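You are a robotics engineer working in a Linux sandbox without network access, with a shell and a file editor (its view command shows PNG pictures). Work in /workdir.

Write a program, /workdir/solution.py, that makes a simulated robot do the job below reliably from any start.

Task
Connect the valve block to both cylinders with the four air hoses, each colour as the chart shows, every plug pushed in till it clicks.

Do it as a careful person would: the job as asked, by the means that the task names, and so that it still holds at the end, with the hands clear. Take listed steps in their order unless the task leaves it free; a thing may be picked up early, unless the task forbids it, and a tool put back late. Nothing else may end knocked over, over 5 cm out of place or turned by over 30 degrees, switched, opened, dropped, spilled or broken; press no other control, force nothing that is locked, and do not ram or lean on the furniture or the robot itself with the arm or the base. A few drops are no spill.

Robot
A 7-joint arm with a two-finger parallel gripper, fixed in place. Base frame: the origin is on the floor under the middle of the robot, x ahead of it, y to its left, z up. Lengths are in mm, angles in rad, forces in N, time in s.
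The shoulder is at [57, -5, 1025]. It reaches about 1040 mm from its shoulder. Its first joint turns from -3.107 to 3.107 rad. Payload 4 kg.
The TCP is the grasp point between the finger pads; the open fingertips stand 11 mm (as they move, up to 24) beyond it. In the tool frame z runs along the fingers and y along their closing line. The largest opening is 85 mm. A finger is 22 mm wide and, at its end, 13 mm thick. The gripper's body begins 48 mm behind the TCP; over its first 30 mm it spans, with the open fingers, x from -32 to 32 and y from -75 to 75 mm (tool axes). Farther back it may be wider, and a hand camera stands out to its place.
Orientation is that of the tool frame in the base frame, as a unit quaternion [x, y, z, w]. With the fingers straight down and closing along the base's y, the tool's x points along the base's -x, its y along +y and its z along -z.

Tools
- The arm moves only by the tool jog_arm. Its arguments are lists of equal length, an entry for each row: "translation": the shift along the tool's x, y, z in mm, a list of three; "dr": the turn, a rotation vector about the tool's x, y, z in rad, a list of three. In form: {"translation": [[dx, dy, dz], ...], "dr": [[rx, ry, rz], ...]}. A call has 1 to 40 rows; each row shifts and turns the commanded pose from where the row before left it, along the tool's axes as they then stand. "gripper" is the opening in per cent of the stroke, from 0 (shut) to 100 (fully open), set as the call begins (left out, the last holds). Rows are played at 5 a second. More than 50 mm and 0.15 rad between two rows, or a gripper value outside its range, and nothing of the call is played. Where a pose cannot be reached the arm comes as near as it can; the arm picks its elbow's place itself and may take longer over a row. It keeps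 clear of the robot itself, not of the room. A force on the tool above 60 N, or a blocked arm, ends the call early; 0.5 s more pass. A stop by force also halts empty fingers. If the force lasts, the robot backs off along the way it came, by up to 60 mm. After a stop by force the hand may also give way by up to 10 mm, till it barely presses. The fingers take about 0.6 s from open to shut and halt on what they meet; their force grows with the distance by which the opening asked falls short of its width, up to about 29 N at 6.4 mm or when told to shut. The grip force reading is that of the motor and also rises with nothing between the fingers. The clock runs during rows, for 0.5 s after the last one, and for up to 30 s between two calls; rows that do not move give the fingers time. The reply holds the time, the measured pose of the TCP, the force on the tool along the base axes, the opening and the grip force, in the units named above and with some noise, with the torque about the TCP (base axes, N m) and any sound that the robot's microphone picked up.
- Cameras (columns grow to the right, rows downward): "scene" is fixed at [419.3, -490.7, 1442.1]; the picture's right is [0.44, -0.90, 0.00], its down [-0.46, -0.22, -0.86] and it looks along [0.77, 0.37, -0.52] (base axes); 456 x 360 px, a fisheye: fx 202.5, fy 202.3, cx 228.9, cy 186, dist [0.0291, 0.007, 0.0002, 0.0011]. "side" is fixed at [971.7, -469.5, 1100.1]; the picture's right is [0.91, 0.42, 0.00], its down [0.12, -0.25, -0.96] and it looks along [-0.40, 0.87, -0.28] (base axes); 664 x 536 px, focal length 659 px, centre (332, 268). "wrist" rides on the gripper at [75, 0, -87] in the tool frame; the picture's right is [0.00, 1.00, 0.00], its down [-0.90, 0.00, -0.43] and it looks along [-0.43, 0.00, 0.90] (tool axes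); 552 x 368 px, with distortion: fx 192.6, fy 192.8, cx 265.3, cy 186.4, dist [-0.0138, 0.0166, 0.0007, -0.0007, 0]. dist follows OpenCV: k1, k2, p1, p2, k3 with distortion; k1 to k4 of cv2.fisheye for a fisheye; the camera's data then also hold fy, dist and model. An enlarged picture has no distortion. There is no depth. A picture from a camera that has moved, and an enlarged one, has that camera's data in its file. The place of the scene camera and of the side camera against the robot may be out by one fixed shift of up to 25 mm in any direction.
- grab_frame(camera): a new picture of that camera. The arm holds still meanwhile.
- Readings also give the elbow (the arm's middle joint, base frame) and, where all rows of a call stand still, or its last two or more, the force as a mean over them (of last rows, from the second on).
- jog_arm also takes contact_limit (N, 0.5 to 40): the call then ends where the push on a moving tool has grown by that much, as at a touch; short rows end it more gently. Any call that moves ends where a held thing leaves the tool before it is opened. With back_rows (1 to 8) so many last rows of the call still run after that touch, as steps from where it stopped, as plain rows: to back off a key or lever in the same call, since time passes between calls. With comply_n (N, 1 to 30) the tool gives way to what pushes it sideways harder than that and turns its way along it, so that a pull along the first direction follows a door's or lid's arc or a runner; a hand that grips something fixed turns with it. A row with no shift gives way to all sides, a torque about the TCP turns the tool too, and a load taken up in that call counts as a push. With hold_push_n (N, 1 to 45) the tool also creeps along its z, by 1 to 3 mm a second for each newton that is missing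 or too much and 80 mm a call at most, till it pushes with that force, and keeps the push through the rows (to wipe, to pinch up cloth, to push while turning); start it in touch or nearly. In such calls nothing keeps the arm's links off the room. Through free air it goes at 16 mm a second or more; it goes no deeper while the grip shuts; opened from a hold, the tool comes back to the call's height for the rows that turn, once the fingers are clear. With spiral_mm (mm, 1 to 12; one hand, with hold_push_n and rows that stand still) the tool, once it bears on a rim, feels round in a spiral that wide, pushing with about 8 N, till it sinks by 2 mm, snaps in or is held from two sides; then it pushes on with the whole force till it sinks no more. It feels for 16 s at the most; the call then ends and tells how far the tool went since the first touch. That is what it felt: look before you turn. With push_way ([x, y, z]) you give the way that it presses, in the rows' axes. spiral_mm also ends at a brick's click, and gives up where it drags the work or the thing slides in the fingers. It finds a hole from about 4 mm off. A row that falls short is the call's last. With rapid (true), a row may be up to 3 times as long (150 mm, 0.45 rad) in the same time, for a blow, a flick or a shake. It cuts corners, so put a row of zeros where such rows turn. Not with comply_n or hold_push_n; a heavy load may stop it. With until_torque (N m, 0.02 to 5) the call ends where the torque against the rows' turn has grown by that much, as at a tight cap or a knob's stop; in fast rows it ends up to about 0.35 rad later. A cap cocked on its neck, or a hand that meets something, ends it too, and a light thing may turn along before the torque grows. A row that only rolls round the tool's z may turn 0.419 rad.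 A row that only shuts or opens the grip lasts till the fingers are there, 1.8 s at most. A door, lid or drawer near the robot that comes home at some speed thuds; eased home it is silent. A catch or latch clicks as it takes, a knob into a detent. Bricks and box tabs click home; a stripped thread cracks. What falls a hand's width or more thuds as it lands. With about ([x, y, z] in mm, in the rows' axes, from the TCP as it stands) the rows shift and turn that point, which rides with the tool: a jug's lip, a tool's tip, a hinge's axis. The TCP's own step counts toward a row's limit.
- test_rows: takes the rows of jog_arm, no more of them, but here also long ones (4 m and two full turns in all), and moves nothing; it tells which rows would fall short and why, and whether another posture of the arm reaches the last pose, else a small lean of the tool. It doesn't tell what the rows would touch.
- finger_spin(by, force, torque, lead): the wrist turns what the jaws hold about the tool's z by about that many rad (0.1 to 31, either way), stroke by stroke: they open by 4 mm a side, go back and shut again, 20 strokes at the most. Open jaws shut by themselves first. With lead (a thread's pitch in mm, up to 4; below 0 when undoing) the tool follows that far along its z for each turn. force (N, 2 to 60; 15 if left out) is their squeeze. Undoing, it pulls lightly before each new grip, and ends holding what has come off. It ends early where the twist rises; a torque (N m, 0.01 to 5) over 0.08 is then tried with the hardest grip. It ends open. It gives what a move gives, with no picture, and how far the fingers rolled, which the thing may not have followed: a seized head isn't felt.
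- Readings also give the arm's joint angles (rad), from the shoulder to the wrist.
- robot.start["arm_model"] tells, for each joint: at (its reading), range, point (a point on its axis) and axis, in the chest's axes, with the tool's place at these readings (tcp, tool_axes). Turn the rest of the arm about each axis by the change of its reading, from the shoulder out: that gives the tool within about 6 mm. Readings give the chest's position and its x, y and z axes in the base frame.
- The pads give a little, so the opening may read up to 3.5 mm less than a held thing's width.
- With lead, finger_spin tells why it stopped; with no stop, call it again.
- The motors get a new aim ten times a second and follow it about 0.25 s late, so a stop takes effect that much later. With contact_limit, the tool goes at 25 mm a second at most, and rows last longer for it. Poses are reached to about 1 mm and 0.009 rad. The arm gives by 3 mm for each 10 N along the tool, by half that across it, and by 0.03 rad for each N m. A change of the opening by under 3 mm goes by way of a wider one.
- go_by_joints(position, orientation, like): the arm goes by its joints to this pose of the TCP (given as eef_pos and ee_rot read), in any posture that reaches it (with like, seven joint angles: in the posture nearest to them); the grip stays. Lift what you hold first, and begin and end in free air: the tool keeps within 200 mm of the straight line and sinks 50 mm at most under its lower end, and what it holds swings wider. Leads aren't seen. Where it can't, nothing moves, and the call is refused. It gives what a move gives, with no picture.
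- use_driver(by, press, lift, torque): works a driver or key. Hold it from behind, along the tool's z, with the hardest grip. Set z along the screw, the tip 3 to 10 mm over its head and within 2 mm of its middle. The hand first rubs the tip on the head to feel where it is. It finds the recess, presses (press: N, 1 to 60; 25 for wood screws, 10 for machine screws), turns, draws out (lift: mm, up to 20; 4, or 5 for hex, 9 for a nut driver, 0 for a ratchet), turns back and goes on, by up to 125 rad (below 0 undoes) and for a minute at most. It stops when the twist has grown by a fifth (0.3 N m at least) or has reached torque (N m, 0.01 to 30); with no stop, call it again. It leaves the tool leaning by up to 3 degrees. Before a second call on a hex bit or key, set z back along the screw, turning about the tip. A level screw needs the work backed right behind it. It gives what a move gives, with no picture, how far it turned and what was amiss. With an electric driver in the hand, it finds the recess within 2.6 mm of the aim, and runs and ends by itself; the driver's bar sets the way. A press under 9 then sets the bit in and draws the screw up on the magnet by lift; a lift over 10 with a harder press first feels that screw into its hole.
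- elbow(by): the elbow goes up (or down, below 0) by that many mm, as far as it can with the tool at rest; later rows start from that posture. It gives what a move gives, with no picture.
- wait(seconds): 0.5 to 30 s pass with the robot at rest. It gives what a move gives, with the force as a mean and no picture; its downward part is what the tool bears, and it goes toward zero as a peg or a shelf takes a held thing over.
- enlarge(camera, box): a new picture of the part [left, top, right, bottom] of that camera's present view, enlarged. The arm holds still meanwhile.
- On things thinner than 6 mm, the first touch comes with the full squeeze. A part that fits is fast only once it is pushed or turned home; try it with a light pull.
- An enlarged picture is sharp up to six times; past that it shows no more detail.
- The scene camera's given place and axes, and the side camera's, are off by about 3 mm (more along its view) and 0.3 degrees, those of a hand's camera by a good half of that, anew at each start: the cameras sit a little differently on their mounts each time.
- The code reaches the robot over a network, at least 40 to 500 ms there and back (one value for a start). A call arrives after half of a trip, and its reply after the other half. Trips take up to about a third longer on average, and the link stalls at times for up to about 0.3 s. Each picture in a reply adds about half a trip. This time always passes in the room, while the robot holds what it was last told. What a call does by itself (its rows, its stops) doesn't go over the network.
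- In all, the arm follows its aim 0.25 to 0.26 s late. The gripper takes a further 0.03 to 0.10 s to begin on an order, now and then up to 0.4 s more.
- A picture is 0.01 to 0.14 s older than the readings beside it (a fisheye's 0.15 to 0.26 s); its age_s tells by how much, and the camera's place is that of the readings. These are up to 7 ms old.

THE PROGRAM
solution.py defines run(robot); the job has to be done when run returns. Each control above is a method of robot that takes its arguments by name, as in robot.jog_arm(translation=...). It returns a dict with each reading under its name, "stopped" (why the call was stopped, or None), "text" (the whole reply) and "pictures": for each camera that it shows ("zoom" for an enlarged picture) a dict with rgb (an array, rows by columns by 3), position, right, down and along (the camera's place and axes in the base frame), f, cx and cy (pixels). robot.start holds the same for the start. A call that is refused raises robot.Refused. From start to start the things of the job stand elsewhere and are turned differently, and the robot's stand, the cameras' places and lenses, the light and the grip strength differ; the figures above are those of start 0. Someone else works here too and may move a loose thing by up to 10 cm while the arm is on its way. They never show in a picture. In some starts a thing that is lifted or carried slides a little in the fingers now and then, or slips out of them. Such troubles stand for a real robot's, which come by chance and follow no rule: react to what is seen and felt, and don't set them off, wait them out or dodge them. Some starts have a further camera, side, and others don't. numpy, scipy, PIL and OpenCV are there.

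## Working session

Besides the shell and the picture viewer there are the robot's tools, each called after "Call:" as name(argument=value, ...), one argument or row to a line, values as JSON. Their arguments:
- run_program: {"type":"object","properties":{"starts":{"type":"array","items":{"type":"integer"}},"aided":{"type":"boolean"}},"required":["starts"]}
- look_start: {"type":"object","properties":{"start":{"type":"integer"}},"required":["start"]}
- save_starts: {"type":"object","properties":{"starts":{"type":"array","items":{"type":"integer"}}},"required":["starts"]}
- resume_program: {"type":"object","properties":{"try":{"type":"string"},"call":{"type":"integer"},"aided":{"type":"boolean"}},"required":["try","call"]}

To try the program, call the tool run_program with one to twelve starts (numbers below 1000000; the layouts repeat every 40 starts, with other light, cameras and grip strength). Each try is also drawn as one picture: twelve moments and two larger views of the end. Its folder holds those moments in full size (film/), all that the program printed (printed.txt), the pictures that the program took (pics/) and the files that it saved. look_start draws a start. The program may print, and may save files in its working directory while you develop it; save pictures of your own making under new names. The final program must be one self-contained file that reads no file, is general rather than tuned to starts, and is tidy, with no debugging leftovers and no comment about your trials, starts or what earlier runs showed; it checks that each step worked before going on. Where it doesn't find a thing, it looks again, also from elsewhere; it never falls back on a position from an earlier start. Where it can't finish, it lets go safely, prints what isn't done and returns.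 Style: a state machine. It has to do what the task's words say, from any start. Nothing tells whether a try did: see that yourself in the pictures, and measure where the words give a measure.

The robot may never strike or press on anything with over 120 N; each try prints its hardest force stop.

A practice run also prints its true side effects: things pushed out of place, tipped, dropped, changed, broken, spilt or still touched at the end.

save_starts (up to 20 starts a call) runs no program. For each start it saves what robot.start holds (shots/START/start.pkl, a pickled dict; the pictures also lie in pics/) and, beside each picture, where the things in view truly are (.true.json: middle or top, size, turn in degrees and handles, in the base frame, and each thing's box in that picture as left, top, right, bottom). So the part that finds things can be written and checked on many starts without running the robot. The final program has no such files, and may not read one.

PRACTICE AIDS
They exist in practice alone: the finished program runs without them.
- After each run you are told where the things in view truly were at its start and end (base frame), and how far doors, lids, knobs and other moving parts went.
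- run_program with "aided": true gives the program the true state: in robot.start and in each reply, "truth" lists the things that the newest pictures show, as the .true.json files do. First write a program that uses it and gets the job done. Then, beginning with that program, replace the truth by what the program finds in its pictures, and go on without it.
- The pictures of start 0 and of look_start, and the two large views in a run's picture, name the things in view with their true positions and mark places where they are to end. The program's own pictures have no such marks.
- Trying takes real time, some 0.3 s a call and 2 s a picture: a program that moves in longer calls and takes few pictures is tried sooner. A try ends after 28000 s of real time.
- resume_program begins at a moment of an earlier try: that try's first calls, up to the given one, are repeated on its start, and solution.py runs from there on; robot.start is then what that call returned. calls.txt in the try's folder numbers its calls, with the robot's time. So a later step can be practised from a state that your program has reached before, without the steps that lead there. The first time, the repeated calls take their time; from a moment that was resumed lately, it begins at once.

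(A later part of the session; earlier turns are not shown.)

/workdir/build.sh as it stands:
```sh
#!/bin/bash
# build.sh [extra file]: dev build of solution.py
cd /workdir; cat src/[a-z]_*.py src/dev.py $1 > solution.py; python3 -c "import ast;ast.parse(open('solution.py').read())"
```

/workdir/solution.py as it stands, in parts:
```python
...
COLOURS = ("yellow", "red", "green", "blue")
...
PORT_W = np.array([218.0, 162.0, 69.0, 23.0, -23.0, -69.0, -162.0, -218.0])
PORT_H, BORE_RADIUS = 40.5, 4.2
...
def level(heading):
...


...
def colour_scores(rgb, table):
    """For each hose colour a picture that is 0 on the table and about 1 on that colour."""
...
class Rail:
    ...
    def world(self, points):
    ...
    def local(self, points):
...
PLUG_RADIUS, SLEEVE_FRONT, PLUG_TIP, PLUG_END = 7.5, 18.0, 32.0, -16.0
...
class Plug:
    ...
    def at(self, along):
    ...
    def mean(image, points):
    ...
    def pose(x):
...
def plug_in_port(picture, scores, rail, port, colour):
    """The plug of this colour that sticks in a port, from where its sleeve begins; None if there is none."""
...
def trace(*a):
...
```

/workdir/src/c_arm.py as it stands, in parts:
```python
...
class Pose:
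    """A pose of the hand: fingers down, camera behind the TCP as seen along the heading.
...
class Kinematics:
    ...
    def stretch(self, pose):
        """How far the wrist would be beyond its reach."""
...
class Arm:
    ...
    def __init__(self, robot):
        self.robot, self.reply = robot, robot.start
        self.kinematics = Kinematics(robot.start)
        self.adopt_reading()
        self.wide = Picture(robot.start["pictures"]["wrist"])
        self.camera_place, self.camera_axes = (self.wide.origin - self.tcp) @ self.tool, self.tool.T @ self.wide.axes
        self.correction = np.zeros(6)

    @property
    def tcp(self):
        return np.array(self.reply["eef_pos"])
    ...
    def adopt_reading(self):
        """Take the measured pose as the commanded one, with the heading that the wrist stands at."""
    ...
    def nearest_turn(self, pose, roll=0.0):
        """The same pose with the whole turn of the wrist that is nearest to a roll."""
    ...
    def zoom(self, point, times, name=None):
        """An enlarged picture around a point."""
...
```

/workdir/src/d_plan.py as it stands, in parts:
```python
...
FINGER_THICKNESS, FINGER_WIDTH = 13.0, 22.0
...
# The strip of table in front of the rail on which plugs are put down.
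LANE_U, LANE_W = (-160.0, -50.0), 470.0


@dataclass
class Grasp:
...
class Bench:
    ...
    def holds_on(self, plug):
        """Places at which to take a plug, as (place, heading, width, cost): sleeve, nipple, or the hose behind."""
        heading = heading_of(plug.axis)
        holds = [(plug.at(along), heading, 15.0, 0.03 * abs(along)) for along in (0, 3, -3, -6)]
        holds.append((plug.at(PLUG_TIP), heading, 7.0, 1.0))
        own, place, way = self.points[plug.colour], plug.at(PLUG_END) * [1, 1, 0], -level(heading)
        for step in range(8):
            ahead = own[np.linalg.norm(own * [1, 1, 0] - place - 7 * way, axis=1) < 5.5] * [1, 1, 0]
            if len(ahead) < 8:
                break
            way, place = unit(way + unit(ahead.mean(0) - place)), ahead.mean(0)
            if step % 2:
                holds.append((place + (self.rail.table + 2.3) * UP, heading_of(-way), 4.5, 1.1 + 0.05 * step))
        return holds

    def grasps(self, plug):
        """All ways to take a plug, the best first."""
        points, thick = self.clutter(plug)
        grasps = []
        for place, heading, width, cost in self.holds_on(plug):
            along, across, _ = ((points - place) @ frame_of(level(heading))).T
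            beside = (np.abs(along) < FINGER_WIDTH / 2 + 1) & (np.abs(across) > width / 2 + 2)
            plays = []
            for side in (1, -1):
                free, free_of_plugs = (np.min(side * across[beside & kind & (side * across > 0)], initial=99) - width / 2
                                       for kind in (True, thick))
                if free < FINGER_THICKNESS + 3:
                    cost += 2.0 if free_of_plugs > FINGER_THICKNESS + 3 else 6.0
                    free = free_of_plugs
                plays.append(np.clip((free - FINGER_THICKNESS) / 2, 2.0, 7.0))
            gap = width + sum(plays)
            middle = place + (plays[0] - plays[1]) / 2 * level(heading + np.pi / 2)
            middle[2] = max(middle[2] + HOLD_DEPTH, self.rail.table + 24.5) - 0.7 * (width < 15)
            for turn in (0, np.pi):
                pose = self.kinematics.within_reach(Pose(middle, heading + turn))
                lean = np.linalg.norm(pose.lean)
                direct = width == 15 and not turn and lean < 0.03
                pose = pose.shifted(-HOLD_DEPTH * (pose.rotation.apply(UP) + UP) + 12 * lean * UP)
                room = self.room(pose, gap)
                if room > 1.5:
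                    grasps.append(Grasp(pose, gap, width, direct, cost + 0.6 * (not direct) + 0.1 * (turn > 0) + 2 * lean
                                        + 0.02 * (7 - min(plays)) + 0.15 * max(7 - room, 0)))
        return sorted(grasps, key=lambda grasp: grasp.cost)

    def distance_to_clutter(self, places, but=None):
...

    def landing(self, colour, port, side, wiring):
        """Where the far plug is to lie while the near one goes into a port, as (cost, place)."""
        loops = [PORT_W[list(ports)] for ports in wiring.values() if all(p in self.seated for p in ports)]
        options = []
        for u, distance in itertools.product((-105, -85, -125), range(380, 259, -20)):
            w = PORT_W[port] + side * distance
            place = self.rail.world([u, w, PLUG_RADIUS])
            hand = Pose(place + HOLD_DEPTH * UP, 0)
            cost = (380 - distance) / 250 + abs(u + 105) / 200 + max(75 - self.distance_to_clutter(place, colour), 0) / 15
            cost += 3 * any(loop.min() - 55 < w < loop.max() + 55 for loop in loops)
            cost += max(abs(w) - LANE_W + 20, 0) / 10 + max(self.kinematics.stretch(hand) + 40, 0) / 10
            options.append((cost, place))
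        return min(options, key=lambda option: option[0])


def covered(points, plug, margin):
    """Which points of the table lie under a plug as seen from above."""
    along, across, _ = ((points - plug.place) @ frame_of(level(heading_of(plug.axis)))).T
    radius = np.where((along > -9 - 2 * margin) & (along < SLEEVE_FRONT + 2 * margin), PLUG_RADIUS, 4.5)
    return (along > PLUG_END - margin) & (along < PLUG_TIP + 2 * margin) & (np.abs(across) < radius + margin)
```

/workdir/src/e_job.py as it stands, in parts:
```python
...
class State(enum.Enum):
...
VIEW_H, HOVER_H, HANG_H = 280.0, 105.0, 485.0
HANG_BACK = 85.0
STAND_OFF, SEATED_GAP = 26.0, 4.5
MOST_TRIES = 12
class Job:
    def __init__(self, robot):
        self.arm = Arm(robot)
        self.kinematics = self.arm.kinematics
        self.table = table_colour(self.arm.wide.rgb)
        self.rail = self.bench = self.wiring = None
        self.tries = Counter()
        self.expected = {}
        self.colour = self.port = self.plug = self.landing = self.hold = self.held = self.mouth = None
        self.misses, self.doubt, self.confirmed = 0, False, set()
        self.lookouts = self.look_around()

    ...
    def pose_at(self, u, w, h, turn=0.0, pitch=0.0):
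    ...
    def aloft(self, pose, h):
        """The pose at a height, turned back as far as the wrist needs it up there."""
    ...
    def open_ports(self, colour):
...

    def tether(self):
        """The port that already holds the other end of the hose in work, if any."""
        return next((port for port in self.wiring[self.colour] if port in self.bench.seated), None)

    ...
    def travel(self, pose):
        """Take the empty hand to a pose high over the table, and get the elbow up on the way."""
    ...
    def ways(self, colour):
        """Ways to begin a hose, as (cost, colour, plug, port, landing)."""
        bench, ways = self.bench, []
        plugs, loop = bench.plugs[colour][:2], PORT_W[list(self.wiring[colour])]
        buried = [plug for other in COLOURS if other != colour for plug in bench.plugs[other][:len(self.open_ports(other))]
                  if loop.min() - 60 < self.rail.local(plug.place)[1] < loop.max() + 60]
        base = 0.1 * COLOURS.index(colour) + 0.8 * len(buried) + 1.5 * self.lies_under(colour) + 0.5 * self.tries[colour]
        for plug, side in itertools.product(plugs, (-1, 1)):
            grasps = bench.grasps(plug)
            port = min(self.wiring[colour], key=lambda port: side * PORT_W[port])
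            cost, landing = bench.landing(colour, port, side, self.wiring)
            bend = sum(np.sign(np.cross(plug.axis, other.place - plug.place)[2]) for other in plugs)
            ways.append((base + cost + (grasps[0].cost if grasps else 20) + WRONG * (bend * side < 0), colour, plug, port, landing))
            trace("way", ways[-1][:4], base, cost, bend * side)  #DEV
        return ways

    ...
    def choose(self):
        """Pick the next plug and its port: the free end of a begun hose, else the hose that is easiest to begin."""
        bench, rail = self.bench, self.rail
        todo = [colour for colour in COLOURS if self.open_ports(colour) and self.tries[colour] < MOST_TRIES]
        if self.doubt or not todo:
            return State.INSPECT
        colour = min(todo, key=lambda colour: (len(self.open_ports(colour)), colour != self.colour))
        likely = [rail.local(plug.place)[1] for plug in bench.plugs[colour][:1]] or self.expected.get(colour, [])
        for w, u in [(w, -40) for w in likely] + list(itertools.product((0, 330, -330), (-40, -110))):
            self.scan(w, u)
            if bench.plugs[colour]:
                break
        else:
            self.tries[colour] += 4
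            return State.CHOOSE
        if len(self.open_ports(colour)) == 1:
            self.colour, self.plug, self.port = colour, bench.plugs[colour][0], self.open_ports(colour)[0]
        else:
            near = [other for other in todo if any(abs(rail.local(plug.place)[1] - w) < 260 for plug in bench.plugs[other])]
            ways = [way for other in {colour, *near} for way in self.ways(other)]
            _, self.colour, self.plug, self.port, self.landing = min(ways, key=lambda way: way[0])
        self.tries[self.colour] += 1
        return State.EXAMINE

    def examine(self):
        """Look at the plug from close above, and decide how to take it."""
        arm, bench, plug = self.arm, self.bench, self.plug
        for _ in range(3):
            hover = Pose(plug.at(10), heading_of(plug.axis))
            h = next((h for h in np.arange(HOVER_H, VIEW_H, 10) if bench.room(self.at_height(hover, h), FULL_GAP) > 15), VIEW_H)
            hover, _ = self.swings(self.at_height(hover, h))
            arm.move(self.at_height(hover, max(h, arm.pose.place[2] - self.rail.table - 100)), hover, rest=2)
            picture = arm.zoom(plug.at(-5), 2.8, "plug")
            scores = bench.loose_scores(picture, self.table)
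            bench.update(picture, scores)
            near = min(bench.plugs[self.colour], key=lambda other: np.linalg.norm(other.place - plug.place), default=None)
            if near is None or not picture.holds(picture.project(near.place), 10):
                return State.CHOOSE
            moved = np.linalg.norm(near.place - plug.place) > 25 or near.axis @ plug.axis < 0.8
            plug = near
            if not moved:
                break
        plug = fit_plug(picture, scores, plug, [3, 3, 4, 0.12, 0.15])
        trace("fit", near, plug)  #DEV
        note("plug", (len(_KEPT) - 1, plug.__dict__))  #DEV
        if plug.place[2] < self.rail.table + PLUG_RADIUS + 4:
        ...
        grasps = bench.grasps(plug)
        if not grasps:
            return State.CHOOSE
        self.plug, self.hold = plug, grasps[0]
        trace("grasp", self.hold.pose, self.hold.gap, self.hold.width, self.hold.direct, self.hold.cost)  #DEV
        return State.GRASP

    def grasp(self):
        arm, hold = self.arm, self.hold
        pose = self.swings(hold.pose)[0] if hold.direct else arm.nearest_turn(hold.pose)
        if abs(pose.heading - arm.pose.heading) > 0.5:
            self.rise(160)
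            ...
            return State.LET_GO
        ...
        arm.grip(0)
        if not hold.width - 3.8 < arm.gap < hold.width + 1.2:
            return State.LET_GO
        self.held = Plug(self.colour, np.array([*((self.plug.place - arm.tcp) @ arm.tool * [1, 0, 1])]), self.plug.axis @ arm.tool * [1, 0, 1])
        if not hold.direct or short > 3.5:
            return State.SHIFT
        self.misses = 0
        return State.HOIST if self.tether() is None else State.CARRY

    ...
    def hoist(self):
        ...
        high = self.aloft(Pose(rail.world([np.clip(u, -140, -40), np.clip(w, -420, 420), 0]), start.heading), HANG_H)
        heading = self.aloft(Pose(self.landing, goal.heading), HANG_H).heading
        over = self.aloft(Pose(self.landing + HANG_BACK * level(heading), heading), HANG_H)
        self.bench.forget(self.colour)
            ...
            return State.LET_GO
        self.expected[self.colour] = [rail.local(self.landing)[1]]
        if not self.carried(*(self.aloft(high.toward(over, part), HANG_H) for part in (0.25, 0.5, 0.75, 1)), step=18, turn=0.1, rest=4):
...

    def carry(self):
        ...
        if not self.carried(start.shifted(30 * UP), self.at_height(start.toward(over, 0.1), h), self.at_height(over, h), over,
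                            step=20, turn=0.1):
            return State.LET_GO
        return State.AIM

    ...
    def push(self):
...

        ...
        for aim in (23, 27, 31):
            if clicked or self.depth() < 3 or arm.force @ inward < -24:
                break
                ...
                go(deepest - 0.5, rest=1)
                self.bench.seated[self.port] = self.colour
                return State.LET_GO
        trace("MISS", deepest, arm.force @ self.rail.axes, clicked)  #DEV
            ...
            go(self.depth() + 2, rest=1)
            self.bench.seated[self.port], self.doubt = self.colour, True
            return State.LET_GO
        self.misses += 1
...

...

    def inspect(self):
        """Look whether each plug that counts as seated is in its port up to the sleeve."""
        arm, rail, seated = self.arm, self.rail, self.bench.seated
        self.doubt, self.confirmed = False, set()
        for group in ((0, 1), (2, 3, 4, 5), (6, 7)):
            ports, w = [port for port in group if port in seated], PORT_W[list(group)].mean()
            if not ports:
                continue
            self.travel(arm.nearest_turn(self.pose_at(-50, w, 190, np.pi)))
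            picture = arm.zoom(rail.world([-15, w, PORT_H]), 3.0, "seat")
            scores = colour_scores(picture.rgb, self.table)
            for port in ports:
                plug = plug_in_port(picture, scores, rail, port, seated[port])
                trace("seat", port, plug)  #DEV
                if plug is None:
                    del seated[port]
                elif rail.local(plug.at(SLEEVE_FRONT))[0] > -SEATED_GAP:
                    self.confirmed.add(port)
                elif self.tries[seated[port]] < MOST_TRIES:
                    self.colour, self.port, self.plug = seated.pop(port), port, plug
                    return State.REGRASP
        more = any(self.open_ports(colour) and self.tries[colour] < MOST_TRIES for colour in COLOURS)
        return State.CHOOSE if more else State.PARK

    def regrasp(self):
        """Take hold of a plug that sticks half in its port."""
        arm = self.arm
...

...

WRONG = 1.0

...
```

```bash
cd /workdir && python3 - <<'E'
def edit(p,*pairs):
    s=open(p).read()
    for a,b in pairs:
        assert a in s,(p,a)
        s=s.replace(a,b)
    open(p,'w').write(s)
edit('src/d_plan.py',
("        for step in range(8):","        for step in range(12):"),
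("""            plays = []
            for side in (1, -1):
                free, free_of_plugs = (np.min(side * across[beside & kind & (side * across > 0)], initial=99) - width / 2
                                       for kind in (True, thick))
                if free < FINGER_THICKNESS + 3:
                    cost += 2.0 if free_of_plugs > FINGER_THICKNESS + 3 else 6.0
                    free = free_of_plugs
                plays.append(np.clip((free - FINGER_THICKNESS) / 2, 2.0, 7.0))
""","""            plays, crowded = [], False
            for side in (1, -1):
                free, free_of_plugs = (np.min(side * across[beside & kind & (side * across > 0)], initial=99) - width / 2
                                       for kind in (True, thick))
                if free < FINGER_THICKNESS + 3:
                    cost += 2.0 if free_of_plugs > FINGER_THICKNESS + 3 else 6.0
                    crowded |= free < FINGER_THICKNESS - 2
                plays.append(np.clip((free - FINGER_THICKNESS) / 2, 2.0, 7.0))
"""),
("direct = width == 15 and not turn and lean < 0.03","direct = width == 15 and not turn and not crowded and lean < 0.03"),
)
s=open('src/d_plan.py').read()
a=s.index("    def landing(self"); b=s.index("def covered(")
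s=s[:a]+'''    def landing(self, colour, port, side, wiring):
        """Where the far plug is to touch down while the near one goes to a port, as (cost, place, where it ends up)."""
        loops = [PORT_W[list(ports)] for ports in wiring.values() if all(p in self.seated for p in ports)]
        strands = np.ravel([0.7 * loop + 0.3 * loop.mean() for loop in loops])
        options = []
        for u, distance in itertools.product((-105, -85, -125), range(380, 259, -20)):
            first, last = PORT_W[port] + side * distance * np.array([1, DRAGGED_TO])
            place, end = self.rail.world([[u, first, PLUG_RADIUS], [u, last, PLUG_RADIUS]])
            cost = (380 - distance) / 200 + abs(u + 105) / 200 + np.sum(np.maximum(80 - np.abs(strands - last), 0)) / 25
            cost += np.maximum(70 - self.distance_to_clutter([place, end], colour), 0) @ [0.02, 0.05]
            cost += max(abs(first) - LANE_W + 20, 0) / 10 + max(self.kinematics.stretch(Pose(end, 0)) + 60, 0) / 10
            options.append((cost, place, end))
        return min(options, key=lambda option: option[0])


'''+s[b:]
s=s.replace("LANE_U, LANE_W = (-160.0, -50.0), 470.0\n","LANE_U, LANE_W = (-160.0, -50.0), 470.0\n# A hose that is laid out drags its far plug along, to this part of its distance from the port.\nDRAGGED_TO = 0.6\n")
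open('src/d_plan.py','w').write(s)
edit('src/c_arm.py',
("""                self.adopt_reading()
                return False
        return True

    def settle""","""                self.adopt_reading()
                return False
            if np.linalg.norm(self.tcp - self.pose.place) > 12:
                self.adopt_reading()
        return True

    def settle"""))
edit('src/e_job.py',
("        self.tries = Counter()\n","        self.tries, self.setbacks = Counter(), Counter()\n"),
("self.misses, self.doubt, self.confirmed = 0, False, set()","self.misses, self.doubtful, self.confirmed = 0, set(), set()"),
("cost, landing = bench.landing(","cost, *landing = bench.landing("),
("""        self.plug, self.hold = plug, grasps[0]
""","""        self.plug, self.hold = plug, min(grasps, key=lambda grasp: grasp.cost + self.setbacks[self.colour, grasp.width])
"""),
("""        arm, hold = self.arm, self.hold
""","""        arm, hold = self.arm, self.hold
        self.setbacks[self.colour, hold.width] += 0.7
"""),
("        if not hold.width - 3.8 < arm.gap < hold.width + 1.2:","        if not hold.width - 3.8 < arm.gap < hold.width + 4:"),
("""        if not hold.direct or short > 3.5:
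            return State.SHIFT
        self.misses = 0
""","""        if not hold.direct or short > 3.5 or arm.gap > hold.width + 0.6:
            return State.SHIFT
        self.misses = self.setbacks[self.colour, hold.width] = 0
"""),
("""        heading = self.aloft(Pose(self.landing, goal.heading), HANG_H).heading
        over = self.aloft(Pose(self.landing + HANG_BACK * level(heading), heading), HANG_H)""","""        touchdown, end = self.landing
        heading = self.aloft(Pose(touchdown, goal.heading), HANG_H).heading
        over = self.aloft(Pose(touchdown + HANG_BACK * level(heading), heading), HANG_H)"""),
("[rail.local(self.landing)[1]]","[rail.local(end)[1]]"),
("""                            step=20, turn=0.1):
            return State.LET_GO
        return State.AIM""","""                            step=20, turn=0.1, contact_limit=7):
            return State.LET_GO
        return State.PUT_DOWN if arm.reply["stopped"] else State.AIM"""),
("arm.force @ inward < -24:","arm.force @ inward < -29:"),
("""                self.bench.seated[self.port] = self.colour
                return State.LET_GO""","""                self.bench.seated[self.port] = self.colour
                return State.LET_GO"""),
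("""            self.bench.seated[self.port], self.doubt = self.colour, True
""","""            self.doubtful.add(self.port)
"""),
("        if self.doubt or not todo:","        if self.doubtful or not todo:"),
("STAND_OFF, SEATED_GAP = 26.0, 4.5","STAND_OFF, SEATED_GAP = 26.0, 6.0"),
)
s=open('src/e_job.py').read()
a=s.index("    def inspect(self):"); b=s.index("    def regrasp(self):")
s=s[:a]+'''    def inspect(self):
        """Look whether each plug that has clicked is still home, and whether a doubtful one sticks in its port."""
        arm, rail, seated = self.arm, self.rail, self.bench.seated
        colours = {port: colour for colour, ports in self.wiring.items() for port in ports}
        self.confirmed = set()
        for group in ((0, 1), (2, 3, 4, 5), (6, 7)):
            ports, w = [port for port in group if port in seated or port in self.doubtful], PORT_W[list(group)].mean()
            if not ports:
                continue
            self.travel(arm.nearest_turn(self.pose_at(-50, w, 190, np.pi)))
            picture = arm.zoom(rail.world([-15, w, PORT_H]), 3.0, "seat")
            scores = colour_scores(picture.rgb, self.table)
            for port in ports:
                plug = plug_in_port(picture, scores, rail, port, colours[port])
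                trace("seat", port, plug)  #DEV
                if plug and port in seated and rail.local(plug.at(SLEEVE_FRONT))[0] > -SEATED_GAP:
                    self.confirmed.add(port)
                    continue
                seated.pop(port, None)
                self.doubtful.discard(port)
                if plug and self.tries[plug.colour] < MOST_TRIES:
                    self.colour, self.port, self.plug = plug.colour, port, plug
                    return State.REGRASP
        return State.CHOOSE if self.to_do() else State.PARK

'''+s[b:]
s=s.replace('''    def tether(self):''','''    def to_do(self):
        return [colour for colour in COLOURS if self.open_ports(colour) and self.tries[colour] < MOST_TRIES]

    def tether(self):''')
s=s.replace("        todo = [colour for colour in COLOURS if self.open_ports(colour) and self.tries[colour] < MOST_TRIES]\n","        todo = self.to_do()\n")
open('src/e_job.py','w').write(s)
E
./build.sh; python3 -m pyflakes solution.py 2>&1 | head; sed -i 's/WRONG = 1.0/WRONG = 0.3/' src/e_job.py; ./build.sh
```

```text
python3.13: No module named pyflakes
```

Call:
run_program(
  starts=[0,6,7,9,10,12,14,18,21,24,28,33],
)

```text
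start 0: the program ran to its end; ended at 622 s after 324 calls; force stops 0; side effects: none; picture: runs/015_start0/film.png
truly, at the start (base frame, mm): red air hose middle [706.0, 123.0, 743.0]; red plug middle [609.0, 32.0, 747.0], turned -31.0 degrees; red plug middle [652.0, 7.0, 747.0], turned -31.0 degrees; blue air hose middle [234.0, 604.0, 743.0]; blue plug middle [106.0, 580.0, 747.0], turned -68.0 degrees; blue plug middle [125.0, 533.0, 747.0], turned -68.0 degrees; yellow air hose middle [384.0, 630.0, 743.0]; yellow plug middle [273.0, 564.0, 747.0], turned -50.0 degrees; yellow plug middle [305.0, 526.0, 747.0], turned -47.0 degrees; green air hose middle [924.0, 119.0, 743.0]; green plug middle [799.0, 83.0, 747.0], turned -63.0 degrees; green plug middle [821.0, 38.0, 747.0], turned -63.0 degrees
truly, at the end (base frame, mm): red air hose middle [361.0, 367.0, 761.0]; red plug middle [488.0, 417.0, 780.0], turned 135.0 degrees; red plug middle [422.0, 482.0, 780.0], turned 135.0 degrees; blue air hose middle [525.0, 219.0, 764.0]; blue plug middle [691.0, 214.0, 780.0], turned 135.0 degrees; blue plug middle [520.0, 383.0, 780.0], turned 135.0 degrees; yellow air hose middle [390.0, 358.0, 759.0]; yellow plug middle [554.0, 351.0, 780.0], turned 136.0 degrees; yellow plug middle [383.0, 522.0, 780.0], turned 136.0 degrees; green air hose middle [529.0, 199.0, 758.0]; green plug middle [651.0, 253.0, 780.0], turned 135.0 degrees; green plug middle [586.0, 319.0, 780.0], turned 135.0 degrees; hose chart middle [822.0, 510.0, 873.0], turned -33.0 degrees
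All four hoses are connected as the chart shows.
[2, 3, 3, 2]

start 6: the program ran to its end; ended at 630 s after 289 calls; force stops 0; side effects: none; picture: runs/015_start6/film.png
truly, at the start (base frame, mm): red air hose middle [681.0, 70.0, 743.0]; red plug middle [550.0, 65.0, 747.0], turned -76.0 degrees; red plug middle [562.0, 16.0, 747.0], turned -76.0 degrees; blue air hose middle [199.0, 759.0, 743.0]; blue plug middle [72.0, 729.0, 747.0], turned -66.0 degrees; blue plug middle [93.0, 683.0, 747.0], turned -66.0 degrees; yellow air hose middle [257.0, 623.0, 743.0]; yellow plug middle [203.0, 522.0, 747.0], turned -39.0 degrees; yellow plug middle [241.0, 491.0, 747.0], turned -39.0 degrees; green air hose middle [800.0, 161.0, 744.0]; green plug middle [674.0, 125.0, 747.0], turned -63.0 degrees; green plug middle [700.0, 77.0, 748.0], turned -62.0 degrees
truly, at the end (base frame, mm): red air hose middle [263.0, 394.0, 761.0]; red plug middle [382.0, 452.0, 780.0], turned 135.0 degrees; red plug middle [316.0, 518.0, 780.0], turned 135.0 degrees; blue air hose middle [419.0, 256.0, 764.0]; blue plug middle [585.0, 249.0, 780.0], turned 135.0 degrees; blue plug middle [415.0, 419.0, 780.0], turned 135.0 degrees; yellow air hose middle [295.0, 388.0, 760.0]; yellow plug middle [447.0, 387.0, 780.0], turned 135.0 degrees; yellow plug middle [277.0, 557.0, 780.0], turned 135.0 degrees; green air hose middle [425.0, 232.0, 758.0]; green plug middle [546.0, 289.0, 780.0], turned 135.0 degrees; green plug middle [480.0, 354.0, 780.0], turned 135.0 degrees; hose chart middle [617.0, 554.0, 873.0], turned -50.0 degrees
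All four hoses are connected as the chart shows.
[2, 3, 2, 2]

start 7: the program ran to its end; ended at 673 s after 322 calls; force stops 0; side effects: none; picture: runs/015_start7/film.png
truly, at the start (base frame, mm): red air hose middle [780.0, 153.0, 743.0]; red plug middle [681.0, 69.0, 747.0], turned -39.0 degrees; red plug middle [720.0, 38.0, 747.0], turned -39.0 degrees; blue air hose middle [102.0, 607.0, 743.0]; blue plug middle [-7.0, 536.0, 747.0], turned -46.0 degrees; blue plug middle [27.0, 500.0, 747.0], turned -46.0 degrees; yellow air hose middle [244.0, 560.0, 743.0]; yellow plug middle [126.0, 521.0, 747.0], turned -70.0 degrees; yellow plug middle [143.0, 474.0, 747.0], turned -70.0 degrees; green air hose middle [698.0, 30.0, 745.0]; green plug middle [610.0, -69.0, 747.0], turned -25.0 degrees; green plug middle [655.0, -90.0, 747.0], turned -25.0 degrees
truly, at the end (base frame, mm): red air hose middle [264.0, 323.0, 759.0]; red plug middle [382.0, 381.0, 780.0], turned 135.0 degrees; red plug middle [317.0, 447.0, 779.0], turned 135.0 degrees; blue air hose middle [419.0, 184.0, 763.0]; blue plug middle [585.0, 178.0, 780.0], turned 135.0 degrees; blue plug middle [415.0, 348.0, 780.0], turned 135.0 degrees; yellow air hose middle [287.0, 320.0, 759.0]; yellow plug middle [447.0, 316.0, 780.0], turned 135.0 degrees; yellow plug middle [277.0, 486.0, 780.0], turned 135.0 degrees; green air hose middle [417.0, 170.0, 758.0]; green plug middle [546.0, 217.0, 780.0], turned 135.0 degrees; green plug middle [480.0, 283.0, 780.0], turned 135.0 degrees; hose chart middle [633.0, 486.0, 873.0], turned -52.0 degrees
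All four hoses are connected as the chart shows.
[2, 2, 2, 3]

start 9: the program ran to its end; ended at 614 s after 289 calls; force stops 0; side effects: none; picture: runs/015_start9/film.png
truly, at the start (base frame, mm): red air hose middle [415.0, -318.0, 743.0]; red plug middle [296.0, -288.0, 747.0], turned -53.0 degrees; red plug middle [326.0, -327.0, 747.0], turned -53.0 degrees; blue air hose middle [574.0, 414.0, 743.0]; blue plug middle [444.0, 412.0, 747.0], turned -78.0 degrees; blue plug middle [454.0, 363.0, 747.0], turned -78.0 degrees; yellow air hose middle [471.0, 211.0, 743.0]; yellow plug middle [393.0, 160.0, 747.0], turned -90.0 degrees; yellow plug middle [393.0, 111.0, 747.0], turned -90.0 degrees; green air hose middle [407.0, -483.0, 743.0]; green plug middle [278.0, -465.0, 747.0], turned -87.0 degrees; green plug middle [280.0, -515.0, 747.0], turned -87.0 degrees; hose chart middle [711.0, -52.0, 873.0], turned -76.0 degrees
truly, at the end (base frame, mm): red air hose middle [332.0, 90.0, 761.0]; red plug middle [440.0, -1.0, 780.0], turned 90.0 degrees; red plug middle [440.0, 92.0, 780.0], turned 90.0 degrees; blue air hose middle [326.0, -166.0, 763.0]; blue plug middle [440.0, -288.0, 779.0], turned 90.0 degrees; blue plug middle [439.0, -47.0, 779.0], turned 90.0 degrees; yellow air hose middle [338.0, 8.0, 760.0]; yellow plug middle [440.0, -93.0, 780.0], turned 90.0 degrees; yellow plug middle [440.0, 148.0, 780.0], turned 91.0 degrees; green air hose middle [315.0, -185.0, 758.0]; green plug middle [440.0, -232.0, 780.0], turned 90.0 degrees; green plug middle [440.0, -139.0, 780.0], turned 90.0 degrees; hose chart middle [711.0, -52.0, 873.0], turned -76.0 degrees
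All four hoses are connected as the chart shows.
[3, 2, 2, 2]

start 10: the program ran to its end; ended at 572 s after 267 calls; force stops 0; side effects: none; picture: runs/015_start10/film.png
truly, at the start (base frame, mm): red air hose middle [621.0, 154.0, 743.0]; red plug middle [506.0, 111.0, 747.0], turned -15.0 degrees; red plug middle [555.0, 98.0, 747.0], turned -15.0 degrees; blue air hose middle [171.0, 747.0, 743.0]; blue plug middle [89.0, 646.0, 747.0], turned -28.0 degrees; blue plug middle [134.0, 622.0, 748.0], turned -28.0 degrees; yellow air hose middle [113.0, 579.0, 743.0]; yellow plug middle [54.0, 464.0, 747.0], turned -16.0 degrees; yellow plug middle [102.0, 450.0, 747.0], turned -16.0 degrees; green air hose middle [824.0, 124.0, 743.0]; green plug middle [740.0, 24.0, 747.0], turned -29.0 degrees; green plug middle [784.0, 0.0, 747.0], turned -29.0 degrees
truly, at the end (base frame, mm): red air hose middle [240.0, 378.0, 762.0]; red plug middle [382.0, 381.0, 780.0], turned 135.0 degrees; red plug middle [317.0, 447.0, 780.0], turned 136.0 degrees; blue air hose middle [418.0, 186.0, 764.0]; blue plug middle [585.0, 178.0, 779.0], turned 135.0 degrees; blue plug middle [415.0, 349.0, 780.0], turned 135.0 degrees; yellow air hose middle [284.0, 323.0, 759.0]; yellow plug middle [447.0, 316.0, 780.0], turned 135.0 degrees; yellow plug middle [277.0, 486.0, 780.0], turned 136.0 degrees; green air hose middle [423.0, 164.0, 757.0]; green plug middle [546.0, 218.0, 780.0], turned 135.0 degrees; green plug middle [480.0, 284.0, 780.0], turned 135.0 degrees
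All four hoses are connected as the chart shows.
[2, 2, 2, 2]

start 12: the program ran to its end; ended at 724 s after 350 calls; force stops 0; side effects: none; picture: runs/015_start12/film.png
truly, at the start (base frame, mm): red air hose middle [587.0, 251.0, 743.0]; red plug middle [453.0, 260.0, 747.0], turned -68.0 degrees; red plug middle [471.0, 214.0, 747.0], turned -68.0 degrees; blue air hose middle [107.0, 763.0, 743.0]; blue plug middle [4.0, 683.0, 747.0], turned -42.0 degrees; blue plug middle [41.0, 650.0, 747.0], turned -42.0 degrees; yellow air hose middle [220.0, 622.0, 743.0]; yellow plug middle [176.0, 553.0, 747.0], turned -71.0 degrees; yellow plug middle [191.0, 506.0, 747.0], turned -71.0 degrees; green air hose middle [700.0, 115.0, 743.0]; green plug middle [592.0, 42.0, 747.0], turned -45.0 degrees; green plug middle [627.0, 7.0, 747.0], turned -45.0 degrees
truly, at the end (base frame, mm): red air hose middle [233.0, 434.0, 762.0]; red plug middle [281.0, 553.0, 780.0], turned 135.0 degrees; red plug middle [347.0, 487.0, 780.0], turned 135.0 degrees; blue air hose middle [383.0, 292.0, 765.0]; blue plug middle [550.0, 284.0, 779.0], turned 135.0 degrees; blue plug middle [379.0, 455.0, 780.0], turned 135.0 degrees; yellow air hose middle [263.0, 424.0, 760.0]; yellow plug middle [412.0, 422.0, 780.0], turned 134.0 degrees; yellow plug middle [242.0, 593.0, 780.0], turned 135.0 degrees; green air hose middle [387.0, 270.0, 759.0]; green plug middle [510.0, 324.0, 780.0], turned 135.0 degrees; green plug middle [444.0, 390.0, 780.0], turned 135.0 degrees; hose chart middle [534.0, 645.0, 873.0], turned -46.0 degrees
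All four hoses are connected as the chart shows.
[2, 4, 3, 2]

start 14: the program ran to its end; ended at 688 s after 315 calls; force stops 0; side effects: none; picture: runs/015_start14/film.png
truly, at the start (base frame, mm): red air hose middle [491.0, -387.0, 743.0]; red plug middle [366.0, -343.0, 747.0], turned -72.0 degrees; red plug middle [381.0, -390.0, 747.0], turned -72.0 degrees; blue air hose middle [503.0, 408.0, 739.0]; blue plug middle [383.0, 358.0, 748.0], turned -55.0 degrees; blue plug middle [412.0, 317.0, 747.0], turned -55.0 degrees; yellow air hose middle [525.0, 158.0, 743.0]; yellow plug middle [409.0, 151.0, 747.0], turned -95.0 degrees; yellow plug middle [405.0, 101.0, 747.0], turned -95.0 degrees; green air hose middle [616.0, -597.0, 743.0]; green plug middle [486.0, -584.0, 747.0], turned -85.0 degrees; green plug middle [490.0, -633.0, 747.0], turned -85.0 degrees; hose chart middle [752.0, -49.0, 873.0], turned -92.0 degrees
truly, at the end (base frame, mm): red air hose middle [376.0, 34.0, 761.0]; red plug middle [490.0, -51.0, 780.0], turned 90.0 degrees; red plug middle [489.0, 42.0, 780.0], turned 90.0 degrees; blue air hose middle [377.0, -216.0, 763.0]; blue plug middle [490.0, -338.0, 780.0], turned 90.0 degrees; blue plug middle [490.0, -97.0, 780.0], turned 90.0 degrees; yellow air hose middle [383.0, -35.0, 758.0]; yellow plug middle [490.0, -143.0, 780.0], turned 89.0 degrees; yellow plug middle [490.0, 98.0, 780.0], turned 90.0 degrees; green air hose middle [372.0, -232.0, 759.0]; green plug middle [490.0, -189.0, 780.0], turned 90.0 degrees; green plug middle [489.0, -282.0, 780.0], turned 90.0 degrees; hose chart middle [752.0, -49.0, 873.0], turned -92.0 degrees
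All four hoses are connected as the chart shows.
[2, 4, 2, 2]

start 18: the program ran to its end; ended at 700 s after 324 calls; force stops 0; side effects: none; picture: runs/015_start18/film.png
truly, at the start (base frame, mm): red air hose middle [760.0, 151.0, 743.0]; red plug middle [633.0, 196.0, 747.0], turned -100.0 degrees; red plug middle [632.0, 128.0, 747.0], turned -91.0 degrees; blue air hose middle [103.0, 715.0, 743.0]; blue plug middle [28.0, 608.0, 747.0], turned -24.0 degrees; blue plug middle [74.0, 588.0, 747.0], turned -24.0 degrees; yellow air hose middle [253.0, 653.0, 743.0]; yellow plug middle [226.0, 540.0, 747.0], turned -20.0 degrees; yellow plug middle [273.0, 523.0, 747.0], turned -20.0 degrees; green air hose middle [767.0, 169.0, 747.0]; green plug middle [669.0, 82.0, 748.0], turned -42.0 degrees; green plug middle [708.0, 53.0, 748.0], turned -36.0 degrees
truly, at the end (base frame, mm): red air hose middle [271.0, 396.0, 760.0]; red plug middle [317.0, 518.0, 780.0], turned 135.0 degrees; red plug middle [382.0, 452.0, 780.0], turned 135.0 degrees; blue air hose middle [419.0, 255.0, 764.0]; blue plug middle [585.0, 249.0, 780.0], turned 135.0 degrees; blue plug middle [415.0, 419.0, 780.0], turned 135.0 degrees; yellow air hose middle [301.0, 407.0, 764.0]; yellow plug middle [276.0, 557.0, 780.0], turned 135.0 degrees; yellow plug middle [447.0, 387.0, 780.0], turned 134.0 degrees; green air hose middle [423.0, 234.0, 759.0]; green plug middle [546.0, 289.0, 780.0], turned 135.0 degrees; green plug middle [480.0, 354.0, 780.0], turned 135.0 degrees
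All four hoses are connected as the chart shows.
[2, 2, 4, 2]

start 21: the program ran to its end; ended at 624 s after 310 calls; force stops 0; side effects: none; picture: runs/015_start21/film.png
truly, at the start (base frame, mm): red air hose middle [699.0, 228.0, 743.0]; red plug middle [574.0, 238.0, 747.0], turned -42.0 degrees; red plug middle [611.0, 204.0, 747.0], turned -42.0 degrees; blue air hose middle [225.0, 594.0, 743.0]; blue plug middle [115.0, 524.0, 747.0], turned -46.0 degrees; blue plug middle [150.0, 488.0, 747.0], turned -46.0 degrees; yellow air hose middle [370.0, 697.0, 744.0]; yellow plug middle [256.0, 635.0, 748.0], turned -50.0 degrees; yellow plug middle [287.0, 597.0, 747.0], turned -51.0 degrees; green air hose middle [882.0, 140.0, 743.0]; green plug middle [768.0, 76.0, 747.0], turned -50.0 degrees; green plug middle [801.0, 38.0, 747.0], turned -50.0 degrees
truly, at the end (base frame, mm): red air hose middle [311.0, 446.0, 760.0]; red plug middle [453.0, 452.0, 780.0], turned 135.0 degrees; red plug middle [387.0, 517.0, 780.0], turned 135.0 degrees; blue air hose middle [490.0, 256.0, 763.0]; blue plug middle [656.0, 249.0, 780.0], turned 135.0 degrees; blue plug middle [485.0, 419.0, 780.0], turned 135.0 degrees; yellow air hose middle [363.0, 422.0, 768.0]; yellow plug middle [518.0, 387.0, 780.0], turned 134.0 degrees; yellow plug middle [348.0, 557.0, 780.0], turned 136.0 degrees; green air hose middle [498.0, 241.0, 759.0]; green plug middle [551.0, 354.0, 780.0], turned 135.0 degrees; green plug middle [616.0, 289.0, 780.0], turned 135.0 degrees; hose chart middle [665.0, 633.0, 873.0], turned -51.0 degrees
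All four hoses are connected as the chart shows.
[3, 4, 2, 2]

start 24: the program ran to its end; ended at 595 s after 275 calls; force stops 0; side effects: none; picture: runs/015_start24/film.png
truly, at the start (base frame, mm): red air hose middle [778.0, 50.0, 743.0]; red plug middle [648.0, 43.0, 747.0], turned -76.0 degrees; red plug middle [660.0, -5.0, 747.0], turned -76.0 degrees; blue air hose middle [141.0, 711.0, 741.0]; blue plug middle [98.0, 588.0, 747.0], turned -8.0 degrees; blue plug middle [148.0, 581.0, 747.0], turned -8.0 degrees; yellow air hose middle [320.0, 579.0, 743.0]; yellow plug middle [218.0, 499.0, 747.0], turned -41.0 degrees; yellow plug middle [255.0, 467.0, 747.0], turned -41.0 degrees; green air hose middle [934.0, 19.0, 743.0]; green plug middle [803.0, 16.0, 747.0], turned -78.0 degrees; green plug middle [814.0, -33.0, 747.0], turned -78.0 degrees
truly, at the end (base frame, mm): red air hose middle [366.0, 362.0, 760.0]; red plug middle [488.0, 417.0, 780.0], turned 135.0 degrees; red plug middle [423.0, 482.0, 780.0], turned 135.0 degrees; blue air hose middle [525.0, 221.0, 764.0]; blue plug middle [691.0, 214.0, 780.0], turned 135.0 degrees; blue plug middle [521.0, 384.0, 780.0], turned 136.0 degrees; yellow air hose middle [390.0, 358.0, 759.0]; yellow plug middle [553.0, 352.0, 780.0], turned 135.0 degrees; yellow plug middle [383.0, 522.0, 780.0], turned 135.0 degrees; green air hose middle [533.0, 205.0, 759.0]; green plug middle [586.0, 319.0, 780.0], turned 135.0 degrees; green plug middle [651.0, 253.0, 780.0], turned 135.0 degrees; hose chart middle [740.0, 564.0, 873.0], turned -37.0 degrees
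All four hoses are connected as the chart shows.
[2, 2, 3, 2]

start 28: the program ran to its end; ended at 721 s after 324 calls; force stops 0; side effects: none; picture: runs/015_start28/film.png
truly, at the start (base frame, mm): red air hose middle [507.0, -339.0, 743.0]; red plug middle [426.0, -253.0, 747.0], turned -73.0 degrees; red plug middle [441.0, -300.0, 747.0], turned -73.0 degrees; blue air hose middle [585.0, 274.0, 743.0]; blue plug middle [496.0, 370.0, 747.0], turned -126.0 degrees; blue plug middle [467.0, 330.0, 747.0], turned -126.0 degrees; yellow air hose middle [514.0, 90.0, 800.0]; yellow plug middle [449.0, 175.0, 747.0], turned -114.0 degrees; yellow plug middle [428.0, 129.0, 747.0], turned -114.0 degrees; green air hose middle [625.0, -513.0, 743.0]; green plug middle [498.0, -481.0, 747.0], turned -93.0 degrees; green plug middle [496.0, -531.0, 747.0], turned -93.0 degrees
truly, at the end (base frame, mm): red air hose middle [402.0, 110.0, 760.0]; red plug middle [490.0, -1.0, 780.0], turned 90.0 degrees; red plug middle [490.0, 92.0, 780.0], turned 90.0 degrees; blue air hose middle [377.0, -168.0, 763.0]; blue plug middle [490.0, -288.0, 780.0], turned 90.0 degrees; blue plug middle [490.0, -47.0, 780.0], turned 90.0 degrees; yellow air hose middle [310.0, 158.0, 706.0]; yellow plug middle [258.0, 133.0, 534.0], turned -48.0 degrees; yellow plug middle [490.0, 148.0, 780.0], turned 90.0 degrees; green air hose middle [365.0, -185.0, 757.0]; green plug middle [490.0, -232.0, 780.0], turned 90.0 degrees; green plug middle [490.0, -139.0, 780.0], turned 90.0 degrees; hose chart middle [783.0, -202.0, 873.0], turned -93.0 degrees
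Not done: yellow hose to VALVE 3
[13, 4, 2, 2]

start 33: the program ran to its end; ended at 982 s after 417 calls; force stops 0; side effects: none; picture: runs/015_start33/film.png
truly, at the start (base frame, mm): red air hose middle [453.0, 359.0, 815.0]; red plug middle [417.0, 289.0, 747.0], turned -29.0 degrees; red plug middle [461.0, 266.0, 747.0], turned -29.0 degrees; blue air hose middle [3.0, 724.0, 743.0]; blue plug middle [-93.0, 635.0, 747.0], turned -36.0 degrees; blue plug middle [-52.0, 606.0, 747.0], turned -36.0 degrees; yellow air hose middle [76.0, 620.0, 743.0]; yellow plug middle [32.0, 497.0, 747.0], turned -9.0 degrees; yellow plug middle [82.0, 490.0, 747.0], turned -9.0 degrees; green air hose middle [614.0, 200.0, 743.0]; green plug middle [521.0, 109.0, 747.0], turned -35.0 degrees; green plug middle [562.0, 80.0, 747.0], turned -35.0 degrees
truly, at the end (base frame, mm): red air hose middle [202.0, 380.0, 761.0]; red plug middle [126.0, 502.0, 749.0], turned 75.0 degrees; red plug middle [276.0, 487.0, 780.0], turned 135.0 degrees; blue air hose middle [312.0, 291.0, 767.0]; blue plug middle [479.0, 284.0, 780.0], turned 135.0 degrees; blue plug middle [309.0, 455.0, 780.0], turned 135.0 degrees; yellow air hose middle [179.0, 427.0, 759.0]; yellow plug middle [341.0, 422.0, 780.0], turned 135.0 degrees; yellow plug middle [171.0, 592.0, 780.0], turned 135.0 degrees; green air hose middle [316.0, 269.0, 760.0]; green plug middle [439.0, 324.0, 780.0], turned 135.0 degrees; green plug middle [373.0, 389.0, 780.0], turned 135.0 degrees
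Not done: red hose to GRIPPER SHUT
[2, 12, 2, 2]
```

```bash
cd /workdir; python3 ls.py -a 015_start28 015_start33 | cut -c1-200; python3 ls.py 015_start{0,6,7,9,10,12,14,18,21,24} | cut -c1-200
```

```text
# 015_start28 t 721 12 tries
   t57 y0 [-64.4 196.6 8.1] h156 s-0 m0.10 g29/15 c0.47 H ok14.9
   t124
   t157
   t180
   t203 r2 [-67.7 -179.5 6.3] h-163 s1 m0.10 g29/15 c0.70 !SHIFT P([-91.1 -159.9 23.4] -343 l0.00) !stop
   t236 r2 [-63.8 -216.3 6.4] h-152 s0 m0.10 g29/15 c0.70 .touch !SHIFT P([-103.9 -214.0 23.8] -332 l0.00) !stop
   t284 r2 [-86.7 -158.2 6.8] h-155 s0 m0.10 g29/15 c0.00 .touch H ok16.0
   t361 r1 [-93.0 269.2 14.1] h105 s-22 m0.14 g29/15 c0.00 C ok15.0
   t423 g5 [2.1 -460.5 6.4] h177 s1 m0.09 g29/15 c0.00 H ok15.0
   t500 g6 [-90.8 -304.3 6.8] h-52 s0 m0.09 g29/15 c0.00 C ok15.3
   t566 b7 [3.2 436.7 7.5] h143 s-0 m0.12 g29/15 c0.00 H ok14.7
   t639 b3 [-66.2 13.8 7.8] h44 s-0 m0.10 g29/15 c0.00 C ok15.4
   t697 I 0:-1 1:-0 2:-1 3:-1 5:-1 6:-1 7:-1
# 015_start33 t 981 18 tries
   t52 y0 [-139.6 213.1 9.9] h-144 s-2 m0.14 g29/15 c0.00 H ok15.7
   t115 y4 [-163.7 -2.0 9.3] h-70 s-1 m0.11 g29/15 c0.00 C ok16.0
   t178 r1 [-29.4 -216.7 6.8] h-164 s0 m0.10 g29/15 c0.79 !SHIFT P([-94.1 -236.7 23.6] -344 l0.00) !stop
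   t223 r1 [-85.1 -228.0 7.4] h-177 s16 m0.11 g29/15 c0.00 H !PUT_DOWN held [0.4 -0.6 17.4] [-95.9 -0.3 -28.3] 0.15
   t284 r2 [-78.3 160.5 7.2] h-0 s-0 m0.11 g29/15 c0.00 H ok15.3
   t359 r1
   t394 r1
   t430 r1
   t465 r1
   t500 r1
   t536 r1
   t572 r1
   t607 r1
   t643 r1
   t678 g5 [-89.9 -419.5 5.8] h-170 s1 m0.09 g29/15 c0.00 H ok14.5
   t753 g6 [-135.9 -278.1 6.4] h-60 s0 m0.10 g29/15 c0.00 C ok15.4
   t812 b3 [-151.5 386.4 7.7] h-171 s-1 m0.15 g29/15 c0.00 H ok15.8
   t893 b7 [-102.8 -223.7 9.1] h-56 s-5 m0.12 g29/15 c0.00 C ok13.8
   t954 I 0:-2 2:-2 3:-2 4:-2 5:-2 6:-1 7:-1
# 015_start0 t 622 10 tries
   t224 r2 [-84.5 -38.3 7.5] h-42 s0 m0.11 g14/4 c1.85 .touch
   t310 g5 [-36.2 -435.3 6.4] h162 s1 m0.09 g29/15 c0.96 l0.18 !SHIFT P([-98.5 -375.6 28.6] -198 l0.18)
   t531 b7 [-84.0 -229.6 8.1] h-49 s-2 m0.12 g29/15 c0.00 C !MISS 1.08 [0.5 1.6 1.3] False held [0.8 -1.2 15.4] [-99.8 -0.2 6.5] 0.27 ok13.2
# 015_start6 t 630 9 tries
   t239 g5 [-130.4 137.5 8.3] h72 s-6 m0.14 g17/7 c1.68 !SHIFT P([-141.4 188.4 22.9] -288 l0.00) !stop
# 015_start7 t 673 9 tries
   t507 b7 [-128.4 -217.2 9.0] h-63 s-2 m0.10 g29/15 c0.00 C !MISS 19.40 [-19.2 3.4 2.0] False held [2.3 -0.6 16.2] [-99.9 -0.3 5.3] 0.24 !PUT_DOWN held [10.7 -0.5 15.0] [-98.8 -0.4 15.6] 0.25
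   t577 b7 [-64.3 -220.9 8.5] h-45 s-0 m0.10 g29/15 c0.28 C !MISS 1.58 [-0.6 0.4 -0.7] False held [-3.7 -0.7 14.6] [-100.0 -0.2 0.9] 0.26 ok13.6
# 015_start9 t 614 9 tries
   t53 y4 [-49.3 230.2 7.9] h-180 s-1 m0.10 g29/15 c0.70 !SHIFT P([-88.3 230.6 24.4] 0 l0.00)
# 015_start10 t 572 8 tries
# 015_start12 t 724 11 tries
   t166 r2 [-94.6 -177.1 6.0] h163 s1 m0.11 g28/15 c0.01 H !PUT_DOWN held [1.5 0.2 18.0] [-99.0 -0.2 -14.1] 0.17
   t298 r2 [-163.9 9.5 8.3] h-65 s-4 m0.16 g21/7 c1.60 !SHIFT P([-129.7 -60.4 24.1] -65 l0.00)
   t380 g5 [-145.6 -468.6 6.6] h180 s1 m0.09 g29/15 c0.00 H !PUT_DOWN held [2.7 0.5 16.2] [-98.0 -0.3 -19.8] 0.13 !stop
   t510 g6 [-104.4 -265.7 7.4] h-49 s0 m0.10 g29/15 c0.00 C !MISS 2.90 [-0.8 0.6 1.5] False held [-0.1 0.2 16.1] [-100.0 -0.9 -2.5] 0.18 ok14.6
# 015_start14 t 688 10 tries
   t159 r2 [-127.9 -221.1 5.1] h-162 s1 m0.11 g29/15 c0.00 H !PUT_DOWN held [-1.8 0.1 16.6] [-98.8 0.2 -15.2] 0.19 !stop
   t305 r2 [-132.3 0.2 5.4] h-33 s-2 m0.13 g24/15 c2.70 .touch !SHIFT P([-153.3 -21.0 28.1] -33 l0.00)
# 015_start18 t 700 10 tries
   t388 r1 [-79.7 172.9 4.4] h55 s-3 m0.27 g24/15 c2.70 !SHIFT P([-118.4 211.4 24.0] -305 l0.00)
   t432 r1 [-97.5 205.9 7.9] h68 s0 m0.22 g24/15 c2.70 .touch !SHIFT P([-119.2 227.2 29.6] -292 l0.01) !stop
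   t604 b7 [-103.7 -229.7 9.5] h-57 s-3 m0.11 g29/15 c0.00 C !MISS 2.18 [-1.3 -0.4 1.6] False held [0.9 0.0 14.5] [-99.9 -0.4 3.9] 0.26 ok14.6
# 015_start21 t 624 11 tries
   t52 y0 [-11.9 337.1 8.5] h174 s-3 m0.11 g18/4 c1.99 l0.02 !SHIFT P([5.5 392.0 24.0] -183 l0.02)
   t182 r1 [-66.7 -218.0 5.4] h-178 s1 m0.10 g29/15 c0.70 !SHIFT P([-106.1 -217.8 24.5] -358 l0.00)
   t283 r2 [-127.5 22.7 9.4] h-26 s2 m0.39 g21/7 c1.60 !SHIFT P([-118.5 -12.9 24.8] -26 l0.00)
# 015_start24 t 595 9 tries
   t290 g5 [-94.0 -481.6 5.2] h147 s1 m0.10 g29/15 c0.88 l0.14 !SHIFT P([-155.0 -439.9 25.8] -213 l0.14)
```

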